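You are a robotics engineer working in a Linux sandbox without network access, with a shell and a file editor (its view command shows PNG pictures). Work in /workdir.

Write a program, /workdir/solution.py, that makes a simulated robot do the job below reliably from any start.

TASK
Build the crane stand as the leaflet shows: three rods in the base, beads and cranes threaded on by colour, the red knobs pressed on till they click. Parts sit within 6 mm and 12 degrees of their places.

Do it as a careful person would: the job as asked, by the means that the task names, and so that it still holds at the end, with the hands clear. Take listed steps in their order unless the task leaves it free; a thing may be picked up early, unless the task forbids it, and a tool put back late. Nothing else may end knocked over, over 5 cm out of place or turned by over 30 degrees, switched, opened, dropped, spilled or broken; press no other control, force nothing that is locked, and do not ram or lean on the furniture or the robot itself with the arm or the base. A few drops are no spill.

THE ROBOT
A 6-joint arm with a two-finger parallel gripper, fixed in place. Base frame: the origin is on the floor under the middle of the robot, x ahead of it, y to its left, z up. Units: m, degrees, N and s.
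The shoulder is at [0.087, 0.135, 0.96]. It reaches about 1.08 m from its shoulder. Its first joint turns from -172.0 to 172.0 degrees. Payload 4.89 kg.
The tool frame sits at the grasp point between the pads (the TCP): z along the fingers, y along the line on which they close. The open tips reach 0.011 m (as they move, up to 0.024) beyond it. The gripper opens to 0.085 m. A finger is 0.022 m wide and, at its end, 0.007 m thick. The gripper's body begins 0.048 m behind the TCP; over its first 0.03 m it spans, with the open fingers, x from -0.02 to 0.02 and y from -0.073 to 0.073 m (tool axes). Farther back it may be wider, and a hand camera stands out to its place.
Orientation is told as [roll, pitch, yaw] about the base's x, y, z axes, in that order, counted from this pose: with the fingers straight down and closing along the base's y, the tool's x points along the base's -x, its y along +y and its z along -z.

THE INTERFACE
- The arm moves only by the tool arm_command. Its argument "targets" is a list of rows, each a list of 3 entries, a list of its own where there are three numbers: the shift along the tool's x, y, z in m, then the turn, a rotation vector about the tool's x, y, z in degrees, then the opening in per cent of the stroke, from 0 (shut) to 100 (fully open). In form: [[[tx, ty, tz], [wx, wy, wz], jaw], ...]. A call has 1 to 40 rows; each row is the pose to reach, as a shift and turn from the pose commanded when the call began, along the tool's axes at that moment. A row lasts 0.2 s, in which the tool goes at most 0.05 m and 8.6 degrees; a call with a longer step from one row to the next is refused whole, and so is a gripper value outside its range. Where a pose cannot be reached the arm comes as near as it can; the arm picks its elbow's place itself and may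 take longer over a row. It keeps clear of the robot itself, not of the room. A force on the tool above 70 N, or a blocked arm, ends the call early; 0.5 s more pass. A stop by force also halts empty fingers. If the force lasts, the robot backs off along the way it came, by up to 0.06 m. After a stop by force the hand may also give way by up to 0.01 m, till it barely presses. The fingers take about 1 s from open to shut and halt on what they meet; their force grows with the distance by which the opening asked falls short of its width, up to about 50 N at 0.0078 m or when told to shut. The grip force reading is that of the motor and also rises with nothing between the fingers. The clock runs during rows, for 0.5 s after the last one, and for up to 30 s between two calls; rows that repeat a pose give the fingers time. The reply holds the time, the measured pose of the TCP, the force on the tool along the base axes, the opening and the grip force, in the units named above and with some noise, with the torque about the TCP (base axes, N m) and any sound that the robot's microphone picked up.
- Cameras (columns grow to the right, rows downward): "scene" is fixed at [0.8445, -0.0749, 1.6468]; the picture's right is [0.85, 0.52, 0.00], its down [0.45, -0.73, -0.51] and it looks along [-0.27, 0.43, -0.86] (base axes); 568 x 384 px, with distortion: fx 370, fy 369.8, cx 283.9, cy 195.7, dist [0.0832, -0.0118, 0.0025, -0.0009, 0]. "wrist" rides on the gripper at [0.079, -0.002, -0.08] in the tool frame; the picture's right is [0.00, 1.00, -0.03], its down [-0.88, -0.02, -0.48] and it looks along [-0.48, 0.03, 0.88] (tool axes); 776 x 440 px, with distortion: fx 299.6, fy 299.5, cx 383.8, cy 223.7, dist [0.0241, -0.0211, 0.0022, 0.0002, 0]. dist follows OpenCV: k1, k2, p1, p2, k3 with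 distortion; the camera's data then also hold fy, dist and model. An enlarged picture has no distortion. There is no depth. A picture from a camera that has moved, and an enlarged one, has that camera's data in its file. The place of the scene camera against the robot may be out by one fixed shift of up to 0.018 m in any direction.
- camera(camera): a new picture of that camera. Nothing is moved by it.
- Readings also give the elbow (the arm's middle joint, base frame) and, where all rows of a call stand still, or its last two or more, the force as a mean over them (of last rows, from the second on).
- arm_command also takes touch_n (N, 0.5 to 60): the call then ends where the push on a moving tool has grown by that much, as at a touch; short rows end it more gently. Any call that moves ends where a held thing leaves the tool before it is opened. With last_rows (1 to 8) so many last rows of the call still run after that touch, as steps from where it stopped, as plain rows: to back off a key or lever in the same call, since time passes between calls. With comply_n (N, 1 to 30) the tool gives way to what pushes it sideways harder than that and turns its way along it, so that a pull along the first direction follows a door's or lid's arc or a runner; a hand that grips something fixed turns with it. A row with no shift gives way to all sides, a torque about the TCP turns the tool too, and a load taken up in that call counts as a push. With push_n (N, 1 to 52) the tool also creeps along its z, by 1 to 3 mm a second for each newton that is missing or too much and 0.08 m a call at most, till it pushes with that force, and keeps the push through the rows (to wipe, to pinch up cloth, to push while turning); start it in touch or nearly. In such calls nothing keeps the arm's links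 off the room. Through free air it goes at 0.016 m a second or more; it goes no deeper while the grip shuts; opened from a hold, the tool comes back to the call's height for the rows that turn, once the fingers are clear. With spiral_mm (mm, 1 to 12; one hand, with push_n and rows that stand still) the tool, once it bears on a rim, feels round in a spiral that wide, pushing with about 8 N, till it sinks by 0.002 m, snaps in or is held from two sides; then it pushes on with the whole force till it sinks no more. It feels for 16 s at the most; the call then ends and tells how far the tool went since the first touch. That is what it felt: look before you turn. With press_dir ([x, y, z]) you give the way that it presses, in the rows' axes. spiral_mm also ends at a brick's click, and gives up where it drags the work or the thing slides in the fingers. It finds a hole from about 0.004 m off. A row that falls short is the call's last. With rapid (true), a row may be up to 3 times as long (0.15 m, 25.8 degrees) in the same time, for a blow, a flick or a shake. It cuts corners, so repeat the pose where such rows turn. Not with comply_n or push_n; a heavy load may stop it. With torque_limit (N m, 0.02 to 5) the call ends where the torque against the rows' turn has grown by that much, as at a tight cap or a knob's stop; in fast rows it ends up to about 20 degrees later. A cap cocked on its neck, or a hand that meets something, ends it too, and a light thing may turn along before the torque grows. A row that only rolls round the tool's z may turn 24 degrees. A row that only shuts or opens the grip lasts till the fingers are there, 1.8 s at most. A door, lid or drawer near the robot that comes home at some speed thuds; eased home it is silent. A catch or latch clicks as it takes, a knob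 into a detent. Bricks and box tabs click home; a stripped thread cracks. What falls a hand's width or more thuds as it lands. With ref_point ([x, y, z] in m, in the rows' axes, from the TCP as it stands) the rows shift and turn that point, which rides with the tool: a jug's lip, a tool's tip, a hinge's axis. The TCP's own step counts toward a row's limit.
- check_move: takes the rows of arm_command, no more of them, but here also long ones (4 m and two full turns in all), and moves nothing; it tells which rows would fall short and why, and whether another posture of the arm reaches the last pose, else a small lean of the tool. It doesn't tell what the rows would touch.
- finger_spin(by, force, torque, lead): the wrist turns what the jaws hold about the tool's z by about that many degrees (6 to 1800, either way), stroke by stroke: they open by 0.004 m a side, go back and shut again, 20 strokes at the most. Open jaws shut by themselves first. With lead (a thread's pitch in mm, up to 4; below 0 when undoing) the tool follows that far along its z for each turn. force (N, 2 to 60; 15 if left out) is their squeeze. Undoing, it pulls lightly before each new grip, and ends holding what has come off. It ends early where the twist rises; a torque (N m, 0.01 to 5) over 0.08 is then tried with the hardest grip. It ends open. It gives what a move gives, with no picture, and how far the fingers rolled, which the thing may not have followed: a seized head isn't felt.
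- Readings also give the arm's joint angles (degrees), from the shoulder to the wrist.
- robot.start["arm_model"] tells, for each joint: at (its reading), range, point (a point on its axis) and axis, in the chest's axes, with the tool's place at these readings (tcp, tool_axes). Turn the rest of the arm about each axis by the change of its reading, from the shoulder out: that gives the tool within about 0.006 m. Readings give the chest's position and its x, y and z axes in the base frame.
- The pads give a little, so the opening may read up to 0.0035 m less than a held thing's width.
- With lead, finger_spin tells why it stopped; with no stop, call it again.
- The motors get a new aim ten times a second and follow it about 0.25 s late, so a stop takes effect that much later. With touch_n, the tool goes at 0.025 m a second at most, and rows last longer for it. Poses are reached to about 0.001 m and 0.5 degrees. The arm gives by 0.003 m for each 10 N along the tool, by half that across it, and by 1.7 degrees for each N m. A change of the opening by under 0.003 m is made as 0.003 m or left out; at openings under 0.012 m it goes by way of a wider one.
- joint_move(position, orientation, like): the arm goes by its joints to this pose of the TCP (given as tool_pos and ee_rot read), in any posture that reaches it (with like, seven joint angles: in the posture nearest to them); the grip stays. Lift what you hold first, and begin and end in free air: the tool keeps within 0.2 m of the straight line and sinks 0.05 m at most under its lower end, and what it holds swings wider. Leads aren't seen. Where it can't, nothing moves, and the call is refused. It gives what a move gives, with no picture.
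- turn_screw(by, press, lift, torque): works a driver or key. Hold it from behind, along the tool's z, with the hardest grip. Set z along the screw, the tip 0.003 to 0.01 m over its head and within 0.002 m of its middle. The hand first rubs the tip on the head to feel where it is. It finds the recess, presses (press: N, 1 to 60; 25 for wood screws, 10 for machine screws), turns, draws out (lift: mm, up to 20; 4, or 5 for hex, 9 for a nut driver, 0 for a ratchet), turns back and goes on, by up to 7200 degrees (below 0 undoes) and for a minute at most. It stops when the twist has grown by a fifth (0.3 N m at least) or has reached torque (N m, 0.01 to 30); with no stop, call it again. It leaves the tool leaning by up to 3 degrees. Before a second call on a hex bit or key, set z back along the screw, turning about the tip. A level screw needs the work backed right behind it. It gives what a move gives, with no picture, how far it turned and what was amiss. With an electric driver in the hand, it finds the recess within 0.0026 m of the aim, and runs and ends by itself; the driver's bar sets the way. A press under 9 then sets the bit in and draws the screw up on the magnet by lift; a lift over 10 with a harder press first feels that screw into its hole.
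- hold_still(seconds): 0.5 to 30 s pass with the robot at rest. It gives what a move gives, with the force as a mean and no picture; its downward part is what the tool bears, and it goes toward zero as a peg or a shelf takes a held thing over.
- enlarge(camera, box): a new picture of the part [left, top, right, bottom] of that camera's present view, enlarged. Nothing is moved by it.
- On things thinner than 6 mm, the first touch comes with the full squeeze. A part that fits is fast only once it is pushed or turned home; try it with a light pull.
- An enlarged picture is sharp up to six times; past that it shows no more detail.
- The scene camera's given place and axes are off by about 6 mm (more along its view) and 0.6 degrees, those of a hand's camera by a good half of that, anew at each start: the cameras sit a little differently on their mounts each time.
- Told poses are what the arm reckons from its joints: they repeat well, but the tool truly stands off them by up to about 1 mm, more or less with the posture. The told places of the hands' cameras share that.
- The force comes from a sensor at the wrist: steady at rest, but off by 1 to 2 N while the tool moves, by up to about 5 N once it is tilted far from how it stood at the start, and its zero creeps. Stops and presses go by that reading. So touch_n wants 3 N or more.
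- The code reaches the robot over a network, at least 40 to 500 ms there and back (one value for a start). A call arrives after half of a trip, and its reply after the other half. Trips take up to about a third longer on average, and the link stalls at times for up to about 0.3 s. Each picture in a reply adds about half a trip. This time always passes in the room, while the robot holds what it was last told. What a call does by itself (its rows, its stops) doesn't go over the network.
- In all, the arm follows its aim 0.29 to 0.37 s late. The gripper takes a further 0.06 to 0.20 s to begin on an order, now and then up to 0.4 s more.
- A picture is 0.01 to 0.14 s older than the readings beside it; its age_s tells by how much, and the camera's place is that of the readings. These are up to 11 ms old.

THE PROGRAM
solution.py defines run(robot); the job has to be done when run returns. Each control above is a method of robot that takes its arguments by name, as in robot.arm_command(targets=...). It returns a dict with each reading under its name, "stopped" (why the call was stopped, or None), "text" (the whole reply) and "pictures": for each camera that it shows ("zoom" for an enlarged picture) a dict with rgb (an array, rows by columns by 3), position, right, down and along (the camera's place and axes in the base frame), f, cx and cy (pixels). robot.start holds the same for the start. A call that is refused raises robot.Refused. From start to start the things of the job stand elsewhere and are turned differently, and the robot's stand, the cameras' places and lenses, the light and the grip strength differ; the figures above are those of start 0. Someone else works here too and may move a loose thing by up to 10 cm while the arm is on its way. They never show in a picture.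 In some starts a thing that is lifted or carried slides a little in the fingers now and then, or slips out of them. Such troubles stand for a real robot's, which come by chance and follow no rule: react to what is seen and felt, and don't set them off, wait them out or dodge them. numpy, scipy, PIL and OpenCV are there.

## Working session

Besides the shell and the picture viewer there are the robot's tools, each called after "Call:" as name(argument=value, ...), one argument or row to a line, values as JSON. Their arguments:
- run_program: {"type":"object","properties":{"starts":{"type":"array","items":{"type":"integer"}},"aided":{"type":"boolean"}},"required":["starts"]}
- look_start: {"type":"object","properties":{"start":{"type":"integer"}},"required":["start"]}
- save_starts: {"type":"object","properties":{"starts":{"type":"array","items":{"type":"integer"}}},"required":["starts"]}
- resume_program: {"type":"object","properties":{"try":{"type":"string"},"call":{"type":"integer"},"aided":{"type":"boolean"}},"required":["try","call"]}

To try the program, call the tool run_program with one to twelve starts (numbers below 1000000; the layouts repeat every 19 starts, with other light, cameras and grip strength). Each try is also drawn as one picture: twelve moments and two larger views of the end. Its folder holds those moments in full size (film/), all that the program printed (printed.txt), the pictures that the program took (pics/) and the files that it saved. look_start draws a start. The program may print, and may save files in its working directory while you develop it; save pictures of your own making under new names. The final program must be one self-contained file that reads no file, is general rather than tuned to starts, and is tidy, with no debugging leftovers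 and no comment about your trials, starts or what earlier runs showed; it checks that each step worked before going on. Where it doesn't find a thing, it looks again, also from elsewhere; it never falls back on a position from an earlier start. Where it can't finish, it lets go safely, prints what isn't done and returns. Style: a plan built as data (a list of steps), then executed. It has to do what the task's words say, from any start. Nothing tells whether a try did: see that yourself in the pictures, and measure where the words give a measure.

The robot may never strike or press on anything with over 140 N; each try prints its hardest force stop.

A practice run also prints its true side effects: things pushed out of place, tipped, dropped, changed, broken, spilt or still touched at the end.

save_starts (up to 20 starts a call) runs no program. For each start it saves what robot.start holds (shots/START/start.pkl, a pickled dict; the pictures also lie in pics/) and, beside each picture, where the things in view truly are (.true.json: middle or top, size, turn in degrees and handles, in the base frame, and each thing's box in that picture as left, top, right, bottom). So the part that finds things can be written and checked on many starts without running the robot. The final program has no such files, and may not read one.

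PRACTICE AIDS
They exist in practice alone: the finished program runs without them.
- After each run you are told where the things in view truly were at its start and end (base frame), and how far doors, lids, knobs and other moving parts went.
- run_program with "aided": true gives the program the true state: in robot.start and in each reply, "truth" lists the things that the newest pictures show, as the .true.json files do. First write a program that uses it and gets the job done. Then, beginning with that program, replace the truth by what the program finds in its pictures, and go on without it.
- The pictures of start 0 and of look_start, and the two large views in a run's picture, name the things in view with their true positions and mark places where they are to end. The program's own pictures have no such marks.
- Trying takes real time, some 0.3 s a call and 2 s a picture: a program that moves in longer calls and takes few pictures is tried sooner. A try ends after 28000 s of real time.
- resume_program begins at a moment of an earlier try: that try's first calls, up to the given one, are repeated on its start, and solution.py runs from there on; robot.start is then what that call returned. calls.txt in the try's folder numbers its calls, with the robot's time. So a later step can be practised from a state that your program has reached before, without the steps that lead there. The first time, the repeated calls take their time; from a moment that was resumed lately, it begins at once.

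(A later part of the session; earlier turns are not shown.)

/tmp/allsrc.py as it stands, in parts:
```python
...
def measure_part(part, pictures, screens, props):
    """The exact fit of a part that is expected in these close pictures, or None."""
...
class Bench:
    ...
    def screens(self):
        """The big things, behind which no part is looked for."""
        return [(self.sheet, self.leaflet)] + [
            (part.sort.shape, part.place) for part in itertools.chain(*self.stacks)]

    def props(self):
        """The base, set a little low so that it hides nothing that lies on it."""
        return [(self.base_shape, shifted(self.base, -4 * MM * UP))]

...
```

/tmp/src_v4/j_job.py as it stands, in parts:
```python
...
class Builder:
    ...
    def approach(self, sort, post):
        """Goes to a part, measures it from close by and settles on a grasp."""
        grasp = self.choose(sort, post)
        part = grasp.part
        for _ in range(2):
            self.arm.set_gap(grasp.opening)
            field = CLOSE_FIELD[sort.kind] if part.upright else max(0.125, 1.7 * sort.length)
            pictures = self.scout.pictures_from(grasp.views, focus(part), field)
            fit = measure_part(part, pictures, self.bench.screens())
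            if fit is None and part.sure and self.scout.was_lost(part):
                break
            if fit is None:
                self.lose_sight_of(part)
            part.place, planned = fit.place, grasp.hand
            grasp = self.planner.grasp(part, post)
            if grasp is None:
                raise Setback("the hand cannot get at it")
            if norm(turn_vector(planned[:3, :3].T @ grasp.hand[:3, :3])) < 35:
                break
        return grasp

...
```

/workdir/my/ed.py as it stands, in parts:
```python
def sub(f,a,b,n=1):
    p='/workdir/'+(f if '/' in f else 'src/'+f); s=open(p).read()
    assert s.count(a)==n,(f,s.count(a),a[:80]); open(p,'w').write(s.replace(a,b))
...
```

```bash
cd /workdir/my && python - <<'E'
from ed import *
sub('j_job.py',"measure_part(part, pictures, self.bench.screens())","measure_part(part, pictures, self.bench.screens(), self.bench.props())")
E
cat t_meas.py t_foot.py t_fall.py t_reg.py mk_hand.py; (timeout 1500 python t_meas.py 017 > /tmp/t_meas.txt 2>&1 &) ; head -60 ../runs/017_start1004/trace.txt | cut -c1-200
```

```text
"""measure_part on all recorded close-ups, starting from the truth with an error"""
from common import *
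import re
from multiprocessing import Pool
def one(d):
    R=Run(d); n=int(d.split('start')[1]); B=bench_of(R); T=truth_of(n); out=[]; rng=np.random.default_rng(n); done=[]
    for m in re.finditer(r'\[(\d+) \d+s\]   measure ([a-z ]+?) (None|score.*? at \[(.*?)\] lean (\S+) yaw (\S+))',open(d+'/trace.txt').read()):
        c=int(m[1]); s=B.sorts[m[2]]; P=R(*R.before(c,2))
        if m[3]=='None':
            aim=meet_rays(np.array([p.eye for p in P]),np.array([p.rays(p.size/2) for p in P]))
            t=min([t for t in T if s.name in t['name']],key=lambda t:norm(t['centre']-aim))
            if norm(t['centre']-aim)>.03: continue
            place=pose([*t['centre'][:2],t['foot_top_z'][0]])@turn(UP,t['yaw'])
        else: place=pose(np.array(m[4].split(),float)*MM)@turn(UP,float(m[6]))
        guess=shifted(place,rng.uniform(-1,1,3)*(4*MM,4*MM,6*MM*(s.kind!='rod')))@turn(UP,rng.uniform(-4,4))
        t0=time.process_time(); f=measure_part(Part(s,guess),P,B.screens(),B.props())
        e=f and (focus(Part(s,f.place))-focus(Part(s,place)))*1000
        if f is None or m[3]=='None' or abs(e).max()>.7 or f.worst<.55: out.append(f'{n} c{c} {s.name} was {m[3][:15]} now '+('None' if f is None else '%.2f/%.2f %s'%(f.score,f.worst,e))+' %.1fs'%(time.process_time()-t0))
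        done.append(c)
    return '\n'.join(out+[f'{n}: {len(done)} done'])
cv2.setNumThreads(1)
with Pool(2) as p:
    for o in p.imap(one,sorted(glob.glob('/workdir/runs/'+(sys.argv[1] if len(sys.argv)>1 else '014')+'*'))): print(o,flush=True)
exec(open('common.py').read())
for c in hand_cases('rod'):
    p=c['P'][0]; L=c['load']
    shape=Shape(lathe([(0,0),(3,0),(3.8,1),(3.8,19),(1.8,19),(1.8,21)]),c['scale'])
    sh=apply(L,19*MM*UP); ray=unit(sh-p.eye); fr=pose(sh,swing(UP,ray))
    rough=[Match(shape,p.coarse(sh,2),BRASS_HUE)]; sharp=[Match(shape,p,BRASS_HUE)]
    g=scan(rough,L,(12*MM,1.5*MM,0),0.5*MM)
    f=refine(sharp,g,(2*MM,2*MM,15*MM),0,(5,3,2,2),fr)
    d=apply(inverse(fr),apply(f.place,19*MM*UP))*1000
    print(c['run'][1:].replace('_start','_'),c['call'],'%.3f'%c['scale'],'%.2f'%f.score,d.round(1),'ang %.0f'%angle_between(ray,-L[:3,2]),c['low'][0][:5],c['low'][0].split('seat')[1][:21])
exec(open('common.py').read())
kinds=sys.argv[1].split(','); ims=[]
for name,bench,P,c in fallen_sets(sys.argv[2] if len(sys.argv)>2 else '019_*'):
    class Pl: arm=eye=None
    Pl.bench=bench; bench.loose=[]; s=Scout(Pl); t=time.process_time()
    s.register(P,c,0.22,bench.sorts_of(*kinds)); s.register(P,c,0.22,s.missing(bench.sorts_of(*kinds)),True)
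    if 'bench.base[:3, 3], 0.16' in _src: s.register(P,bench.base[:3,3],0.16,kinds,True)
    print(name,'%.0fs'%(time.process_time()-t),' '.join('%s%s%d/%d'%(p.sort.name[0],'' if p.sure else '?',angle_between(p.place[:3,2],UP),(p.lowest-bench.table)*1000) for p in bench.loose))
    im=P[1].rgb[:,:,::-1].copy()
    for p in bench.loose:
        a,b=P[1].project(apply(p.place,[0*UP,p.sort.length*UP])).round().astype(int)
        draw(Match(p.sort.shape,P[1]),p.place,im,(255,0,255)); cv2.arrowedLine(im,tuple(a.tolist()),tuple(b.tolist()),(0,255,0) if p.sure else (255,0,0),1,cv2.LINE_AA)
    ims.append(im)
grid(ims,2 if len(ims)<9 else 3,k=float(os.environ.get('K',.85)))
from common import *
from multiprocessing import Pool
KINDS=sys.argv[1].split(',') if len(sys.argv)>1 else ['bead']
def one(d):
    R=Run(d); n=int(d.split('start')[1]); B=bench_of(R); T=truth_of(n); out=[]
    for c,centre in [r for r in registers(R)[1:] if r[0]<50][:2]:
        if any(R.L[k][0]=='arm_command' and 'touch_n' in R.L[k][1] for k in range(c)): continue
        P=R(*R.before(c,3)); centre=B.on_mat(centre)
        for s in B.sorts.values():
            kind=s.name
            if s.kind not in KINDS: continue
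            t0=time.process_time()
            Fi=Finder(s,P,centre,0.22,B.screens(),B.props()); F=Fi.find([],*([np.array([-7,2,11,20])*MM,True] if 'FALL' in os.environ else [])); dt=time.process_time()-t0
            tr=[np.array(t['centre']) for t in T if kind in t['name'] and 'base' not in t['name']]
            line=f'{n:3d} c{c} {kind} {dt:.1f}s: '
            used=set()
            for f in F:
                p=Part(s,f.place); e=[norm(p.middle-t) for t in tr]; k=int(np.argmin(e)) if e else -1
                ok=e and e[k]<.016 or kind=="knob"; used|={k} if ok else set()
                line+=('%.2f/%d/%.2f%s'%(f.score,f.evidence,Fi.lit(apply(f.place,s.skin)).mean(),'' if p.upright else '*'))+(' ' if ok else 'FP%s '%p.middle[:2].round(3))
            for k,t in enumerate(tr):
                if k not in used and abs(t-centre)[:2].max()<.22: line+=' MISS%s z%.0f v%d'%(t[:2].round(3),(t[2]-B.table)*1000,sum(p.shows(t)[0] for p in P))
            if not line.endswith('s: '): out.append(line)
    return '\n'.join(out)
np.set_printoptions(precision=3)
cv2.setNumThreads(1)
with Pool(2) as p:
    for o in p.imap(one,sorted(glob.glob('/workdir/runs/'+(sys.argv[2] if len(sys.argv)>2 else '014')+'*'))): print(o,flush=True)
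exec(open('common.py').read())
import re
out=[]
for d in sorted(glob.glob('/workdir/runs/0[1-9][0-9]_start*')):
    if not os.path.exists(d+'/calls.pkl') or not os.path.exists(d+'/trace.txt') or d.split('/')[-1]<'014': continue
    R=Run(d); scale=None
    for line in open(d+'/trace.txt'):
        m=re.match(r'\[(\d+) \d+s\]\s+(.*)',line)
        if not m: continue
        c,t=int(m[1]),m[2]
        if t.startswith('base score') and scale is None: scale=float(t.split()[-1])
        if k:=re.match(r'measure (.*?) score .* at \[(.*?)\] lean (\S+) yaw (\S+)',t):
            name=k[1]; place=pose(np.array(k[2].split(),float)*MM)@turn(UP,float(k[4])); lean=float(k[3])
        if t.startswith('taken'):
            load=pinched(inverse(R.state[c-1][0])@place); nth=0
        if t.startswith('load') and lean<3:
            cs=R.before(c,2 if name=='rod' else 1)
            P=[p.in_tool_frame() for p in R(*cs)]
            out.append(dict(run=os.path.basename(d),call=c,name=name,scale=scale,load=load,nth=nth,at=R.state[c][0],pics=[(R.files[k],dict(f=p.f,cx=p.centre[0],cy=p.centre[1]),p.camera,p.gap,p.cast) for k,p in zip(cs,P)],low=[])); nth+=1
        if t.startswith('lower') and out: out[-1]['low'].append(t[6:75])
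pickle.dump(out,open('/tmp/hand.pkl','wb')); print(len(out))
[5 1s] pads score 0.88/0.87 at [-2.73  0.5  -4.07] lean 0.1 yaw 0.4 [0.1  0.06 0.41]
[17 3s] base score 0.91/0.84 at [596.6  527.62 760.81] lean 0.0 yaw 48.8 0.9776422825610132
[19 5s] colours ['red', 'yellow', 'purple', 'green', 'orange', 'blue']
[19 21s] register [0.6  0.53 0.74] rod0 bea6 kno3 rin3 peg0 red1 ora1 yel1 gre1 blu0 pur1
[25 36s] register [0.85 0.24 0.74] rod3 bea6 kno3 rin3 peg6 red1 ora1 yel1 gre1 blu0 pur1
[31 47s] register [0.45 0.69 0.74] rod3 bea6 kno3 rin3 peg9 red1 ora1 yel1 gre1 blu1* pur1
[31 47s] STEP put the rod (left)
[36 48s]     shape score 0.86/0.85 at [896.46 333.56 879.12] lean 0.2 yaw -0.0 moved [ 0.06 -0.02 -0.06]
[36 48s]   measure rod score 0.86/0.85 at [896.83 333.54 742.25] lean 0.2 yaw -0.0 moved [-0.35  0.72 -0.06]
[36 49s]   take cost 9 tilt 10 open 13.5 q [ 13.  59.  43. 113.  90.  -2.]
[40 49s]   taken gap 3.50 width 3.52 offcentre -0.00
[44 49s]     shape score 0.62/0.62 at [523.83 446.66 759.93] lean 0.1 yaw -0.0 moved [-0.76  1.27 -0.88]
[46 49s]   load kept rod 0.94 [ 0.93 -0.24 -0.17] [ 0.1   0.48 -0.02] | 0.91 [-2.89 -0.2  10.46] [ 0.09 -1.54 -0.02]
[48 49s]     ! stopped in row 15: the force on the tool changed by as much as was ask None [-0.6 -0.7  0.3] [522.2 446.  870.5]
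[48 49s]   lower True (0, 0) drop 0.0 vs seat [0.01 0.01 0.8 ] F [-0.6 -0.7  0.3] q [ 32.  26. 104. 141.  90.   2.]
[52 49s]     shape score 0.94/0.94 at [524.55 446.46 878.23] lean 0.1 yaw 48.8 moved [ 0.73 -0.2   0.  ]
[52 49s] STEP put the rod (middle)
[57 50s]     shape score 0.86/0.85 at [925.18 323.19 878.51] lean 0.4 yaw -0.0 moved [ 0.41  0.11 -0.65]
[57 50s]   measure rod score 0.86/0.85 at [926.21 323.31 741.65] lean 0.4 yaw -0.0 moved [ 0.97  0.93 -0.66]
[57 50s]   take cost 9 tilt 10 open 13.5 q [ 12.  64.  34. 109.  90.  -3.]
[61 50s]   taken gap 3.50 width 3.52 offcentre 0.00
[65 51s]     shape score 0.63/0.62 at [595.88 529.54 760.89] lean 0.1 yaw -0.0 moved [0.04 0.65 0.95]
[67 51s]   load kept rod 0.95 [ 2.04 -0.15 -0.38] [ 0.07  1.05 -0.01] | 0.93 [-0.88 -0.05  7.15] [ 0.02 -0.56 -0.  ]
[69 51s]   lower True (0, 0) drop 0.0 vs seat [-0.22  0.03 -0.75] F [-0.3  0.1  2.6] q [ 35.  38.  83. 132.  91.   5.]
[73 51s]     shape score 0.92/0.92 at [595.38 528.93 879.18] lean 0.1 yaw 48.8 moved [-0.49 -0.61  0.  ]
[73 51s] STEP put the rod (right)
[78 52s]     shape score 0.85/0.83 at [984.93 256.   879.35] lean 0.3 yaw 0.0 moved [-0.13 -0.03  0.17]
[78 52s]   measure rod score 0.85/0.83 at [984.99 255.37 742.48] lean 0.3 yaw 0.0 moved [0.45 0.71 0.17]
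[78 52s]   take cost 18 tilt 20 open 13.5 q [  7.  65.  36. 121.  87.  -8.]
[82 52s]   taken gap 3.50 width 3.52 offcentre 0.00
[86 52s]     shape score 0.58/0.56 at [668.42 612.36 760.79] lean 0.0 yaw 0.0 moved [ 0.53  0.6  -0.09]
[88 53s]   load kept rod 0.93 [ 0.15 -0.26 -0.05] [ 0.11  0.08 -0.04] | 0.95 [ 0.14 -0.26  0.07] [ 0.11  0.02 -0.04]
[90 53s]   lower True (0, 0) drop 0.0 vs seat [-0.11  0.03  0.47] F [-1.1 -0.2  2.1] q [ 37.  49.  67. 136.  92.   7.]
[94 53s]     shape score 0.89/0.89 at [667.66 613.21 879.09] lean 0.3 yaw 48.8 moved [-0.76  0.84  0.  ]
[94 53s] STEP put the bead (left)
[99 55s]   measure bead score 0.87/0.85 at [843.02 128.95 741.69] lean 0.0 yaw 0.0 moved [ 0.07  0.61 -1.54]
[99 55s]   take cost 0 tilt 0 open 24.7 q [ -0.  54.  66. 120.  90.  -0.]
[103 55s]   taken gap 14.70 width 14.66 offcentre 0.00
[107 55s]     shape score 0.87/0.87 at [523.7  446.83 879.23] lean 0.2 yaw 48.8 moved [-0.13  0.17  1.  ]
[108 55s]   load kept bead 0.74 [ 0.17 -0.03  0.02] [0.05 0.45 0.  ] | 0.79 [ 0.16 -0.03  0.15] [ 0.04  0.12 -0.  ]
[110 55s]   lower True (0, 0) drop 41.4 vs seat [-0.42  0.26 42.33] F [0.1 0.1 0.6] q [ 32.  31.  97. 129.  90.   2.]
[114 55s]   inplace bead True 0.79/0.79 [-0.12  0.08  0.  ] [0. 0. 0.]
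[114 55s] STEP put the bead (middle)
[119 57s]   measure bead score 0.87/0.87 at [900.46 147.59 741.41] lean 0.0 yaw 0.0 moved [ 0.29  0.63 -1.89]
[119 57s]   take cost 0 tilt 0 open 24.7 q [  1.  62.  48. 111.  90.   1.]
[123 57s]   taken gap 13.60 width 14.66 offcentre -0.00
[127 57s]     shape score 0.90/0.90 at [595.76 529.64 879.57] lean 0.1 yaw 48.8 moved [-0.12  0.1   0.39]
[128 57s]   load kept bead 0.80 [ 0.04 -0.03 -0.01] [ 0.03  0.17 -0.  ] | 0.79 [ 0.04 -0.03 -0.02] [ 0.04  0.26 -0.  ]
[130 57s]   lower True (0, 0) drop 41.4 vs seat [-0.33  0.09 42.14] F [-0.1 -0.3  0.3] q [ 34.  44.  74. 118.  90.   4.]
[134 57s]   inplace bead True 0.80/0.80 [-0.33 -0.2   0.  ] [0. 0. 0.]
[134 57s] STEP put the bead (right)
[139 59s]   measure bead score 0.83/0.81 at [814.84 359.81 734.71] lean 0.0 yaw -0.0 moved [-0.89  0.5   0.67]
[139 59s]   take cost 0 tilt 0 open 24.7 q [ 16.  60.  54. 114.  90.   1.]
[143 59s]   taken gap 14.70 width 14.66 offcentre -0.00
[147 59s]     shape score 0.89/0.88 at [668.2  612.82 878.7 ] lean 0.3 yaw 48.8 moved [-0.23  0.46 -0.38]
[148 59s]   load kept bead 0.72 [-0.06 -0.    0.  ] [ 0.01 -0.18 -0.  ] | 0.31 [-5.7   0.01  7.03] [ -0.02 -16.29   0.  ]
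[150 59s]   lower True (0, 0) drop 41.4 vs seat [-0.29  0.62 42.2 ] F [ 0.  -0.6  0.6] q [ 36.  61.  41. 102.  90.   6.]
[154 59s]   inplace bead True 0.76/0.76 [-0.4  -0.68  0.  ] [0. 0. 0.]
[154 59s] STEP put the red crane (left)
[159 61s]   measure red crane score 0.76/0.75 at [561.46 837.64 735.29] lean 0.4 yaw 124.4 moved [-1.24  0.66 -1.1 ]
```

```bash
cd /workdir/runs && for s in 18 35 1006 1011 1014 1015; do echo "=== $s"; grep -n -E ">>|SLID|left the|lower False|thud" 017_start$s/trace.txt | cut -c1-170 | head -9; done; ls 017_start35 | head -20
```

```text
=== 18
23:[64 42s]   lower False (0, 0) drop 0.0 vs seat [-0.03 -0.5  32.86] F [ 0.5 -0.3  0.4] q [ 25.  36.  85. 141.  88.  -5.]
27:[73 43s]   lower False (0, 0) drop 0.0 vs seat [-0.2  -0.15 32.49] F [0.4 0.2 0.1] q [ 25.  36.  83. 137.  89.  -4.]
31:[82 44s]   lower False (0, 0) drop 0.0 vs seat [-0.91  1.45 32.65] F [0.6 0.1 0.2] q [ 25.  36.  84. 139.  88.  -5.]
33:[85 44s]   lower False (2.5, 0) drop 0.0 vs seat [ 1.3   2.65 32.64] F [0.2 0.  0.2] q [ 25.  36.  84. 139.  88.  -5.]
35:[88 44s]   lower False (-2.5, 0) drop 0.0 vs seat [-2.16 -0.36 32.66] F [ 0.4 -0.3  0.5] q [ 25.  36.  85. 140.  89.  -4.]
39:[97 45s]   lower False (0, 0) drop 0.0 vs seat [-0.63  0.01 32.66] F [0.7 0.2 0.2] q [ 25.  36.  84. 139.  88.  -5.]
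41:[100 45s]   lower False (0, 2.5) drop 0.0 vs seat [-0.86  2.74 32.48] F [0.2 0.2 0.5] q [ 25.  36.  85. 140.  88.  -4.]
43:[103 45s]   lower False (0, -2.5) drop 0.0 vs seat [ 2.22 -3.56 32.89] F [0.6 0.3 0.7] q [ 25.  36.  84. 139.  89.  -5.]
45:[106 45s]   lower False (4, 0) drop 0.0 vs seat [ 3.45  3.28 32.48] F [0.4 0.  0.2] q [ 25.  36.  84. 139.  88.  -5.]
=== 35
12:[41 50s]     ! stopped in row 13: the held thing left the tool; the commanded pose is None [ 0.7 -0.4 -0.2] [637.2 403.7 914.4]
17:[54 81s] >> put the rod (left): it slipped out of the fingers
38:[103 106s] >> put the rod (right): the hand cannot get at it
41:[109 127s] >> put the rod (right): the hand cannot get at it
44:[115 145s] >> put the rod (right): the hand cannot get at it
47:[121 164s] >> put the rod (right): the hand cannot get at it
50:[127 184s] >> put the rod (right): the hand cannot get at it
53:[133 204s] >> put the rod (right): the hand cannot get at it
56:[139 225s] >> put the rod (right): the hand cannot get at it
=== 1006
34:[107 61s]   lower False (0, 0) drop 0.0 vs seat [-0.31 -1.59 33.08] F [-1.2  0.8  0.6] q [ 18.  30.  96. 145.  92.   3.]
38:[116 62s]   lower False (0, 0) drop 0.0 vs seat [-0.05 -1.2  32.74] F [-1.7  0.7  0.1] q [ 17.  30.  96. 147.  91.   2.]
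42:[125 62s]   lower False (0, 0) drop 0.0 vs seat [-0.96 -0.74 33.35] F [-0.3 -0.1 -0.1] q [ 18.  29.  97. 148.  91.   3.]
44:[128 62s]   lower False (2.5, 0) drop 0.0 vs seat [ 2.83 -0.26 33.08] F [-0.9  0.9 -0.9] q [ 17.  30.  97. 149.  91.   3.]
46:[131 62s]   lower False (-2.5, 0) drop 0.0 vs seat [-2.44 -1.81 32.88] F [-2.   0.3 -0.5] q [ 17.  29.  98. 149.  91.   3.]
50:[140 63s]   lower False (0, 0) drop 0.0 vs seat [-1.2  -1.64 32.71] F [-1.2  0.9 -0.1] q [ 17.  29.  98. 149.  91.   2.]
52:[143 63s]   lower False (0, 2.5) drop 0.0 vs seat [-0.03  1.39 33.13] F [-1.4 -1.5 -1.2] q [ 17.  29.  98. 150.  91.   3.]
54:[146 63s]   lower False (0, -2.5) drop 0.0 vs seat [ 0.66 -3.   32.94] F [-1.7  2.2 -1.3] q [ 17.  29.  98. 150.  90.   2.]
56:[149 63s]   lower False (4, 0) drop 0.0 vs seat [ 4.1  -0.17 33.82] F [-1.5  0.3 -1.1] q [ 17.  30.  97. 149.  91.   2.]
=== 1011
136:[350 89s]   load SLID orange crane 0.51 [0.38 0.08 0.  ] [-0.14  0.74  0.03] | 0.63 [0.18 0.03 0.  ] [-0.05 -0.42 -0.02]
176:[455 97s] >> put the knob (right): it is not seen in its place
179:[461 100s] >> put the knob (right): the hand cannot get at it
182:[467 104s] >> put the knob (right): the hand cannot get at it
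185:[473 107s] >> put the knob (right): the hand cannot get at it
188:[479 111s] >> put the knob (right): the hand cannot get at it
191:[485 115s] >> put the knob (right): the hand cannot get at it
194:[491 118s] >> put the knob (right): the hand cannot get at it
197:[497 122s] >> put the knob (right): the hand cannot get at it
=== 1014
31:[77 42s]     ! stopped in row 19: the held thing left the tool; the commanded pose is None [ 0.2 -0.8 -0.1] [637.5 407.1 919.2]
34:[84 63s] >> put the rod (right): it slipped out of the fingers
37:[90 82s] >> put the rod (right): the hand cannot get at it
40:[96 99s] >> put the rod (right): the hand cannot get at it
43:[102 118s] >> put the rod (right): the hand cannot get at it
46:[108 138s] >> put the rod (right): the hand cannot get at it
49:[114 160s] >> put the rod (right): the hand cannot get at it
52:[120 180s] >> put the rod (right): the hand cannot get at it
55:[126 200s] >> put the rod (right): the hand cannot get at it
=== 1015
96:[251 93s]     ! stopped in row 26: the held thing left the tool; the commanded pose is thud [-0.5  0.3 -0.2] [613.5 442.5 946. ]
102:[266 110s] >> put the bead (middle): it is not seen in its place
113:[293 130s] >> put the bead (right): the hand cannot get at it
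116:[299 149s] >> put the bead (right): the hand cannot get at it
119:[305 167s] >> put the bead (right): the hand cannot get at it
122:[311 185s] >> put the bead (right): the hand cannot get at it
125:[317 202s] >> put the bead (right): the hand cannot get at it
128:[323 220s] >> put the bead (right): the hand cannot get at it
131:[329 237s] >> put the bead (right): the hand cannot get at it
calls.pkl
calls.txt
film
film.png
ov_019_reg.jpg
ov_025_reg.jpg
ov_031_reg.jpg
ov_036_m_rod.jpg
ov_036_shape.jpg
ov_048_reg.jpg
ov_054_reg.jpg
ov_059_m_rod.jpg
ov_059_shape.jpg
ov_067_shape.jpg
ov_069_load.jpg
ov_075_shape.jpg
ov_080_m_rod.jpg
ov_080_shape.jpg
ov_088_shape.jpg
ov_090_load.jpg
```

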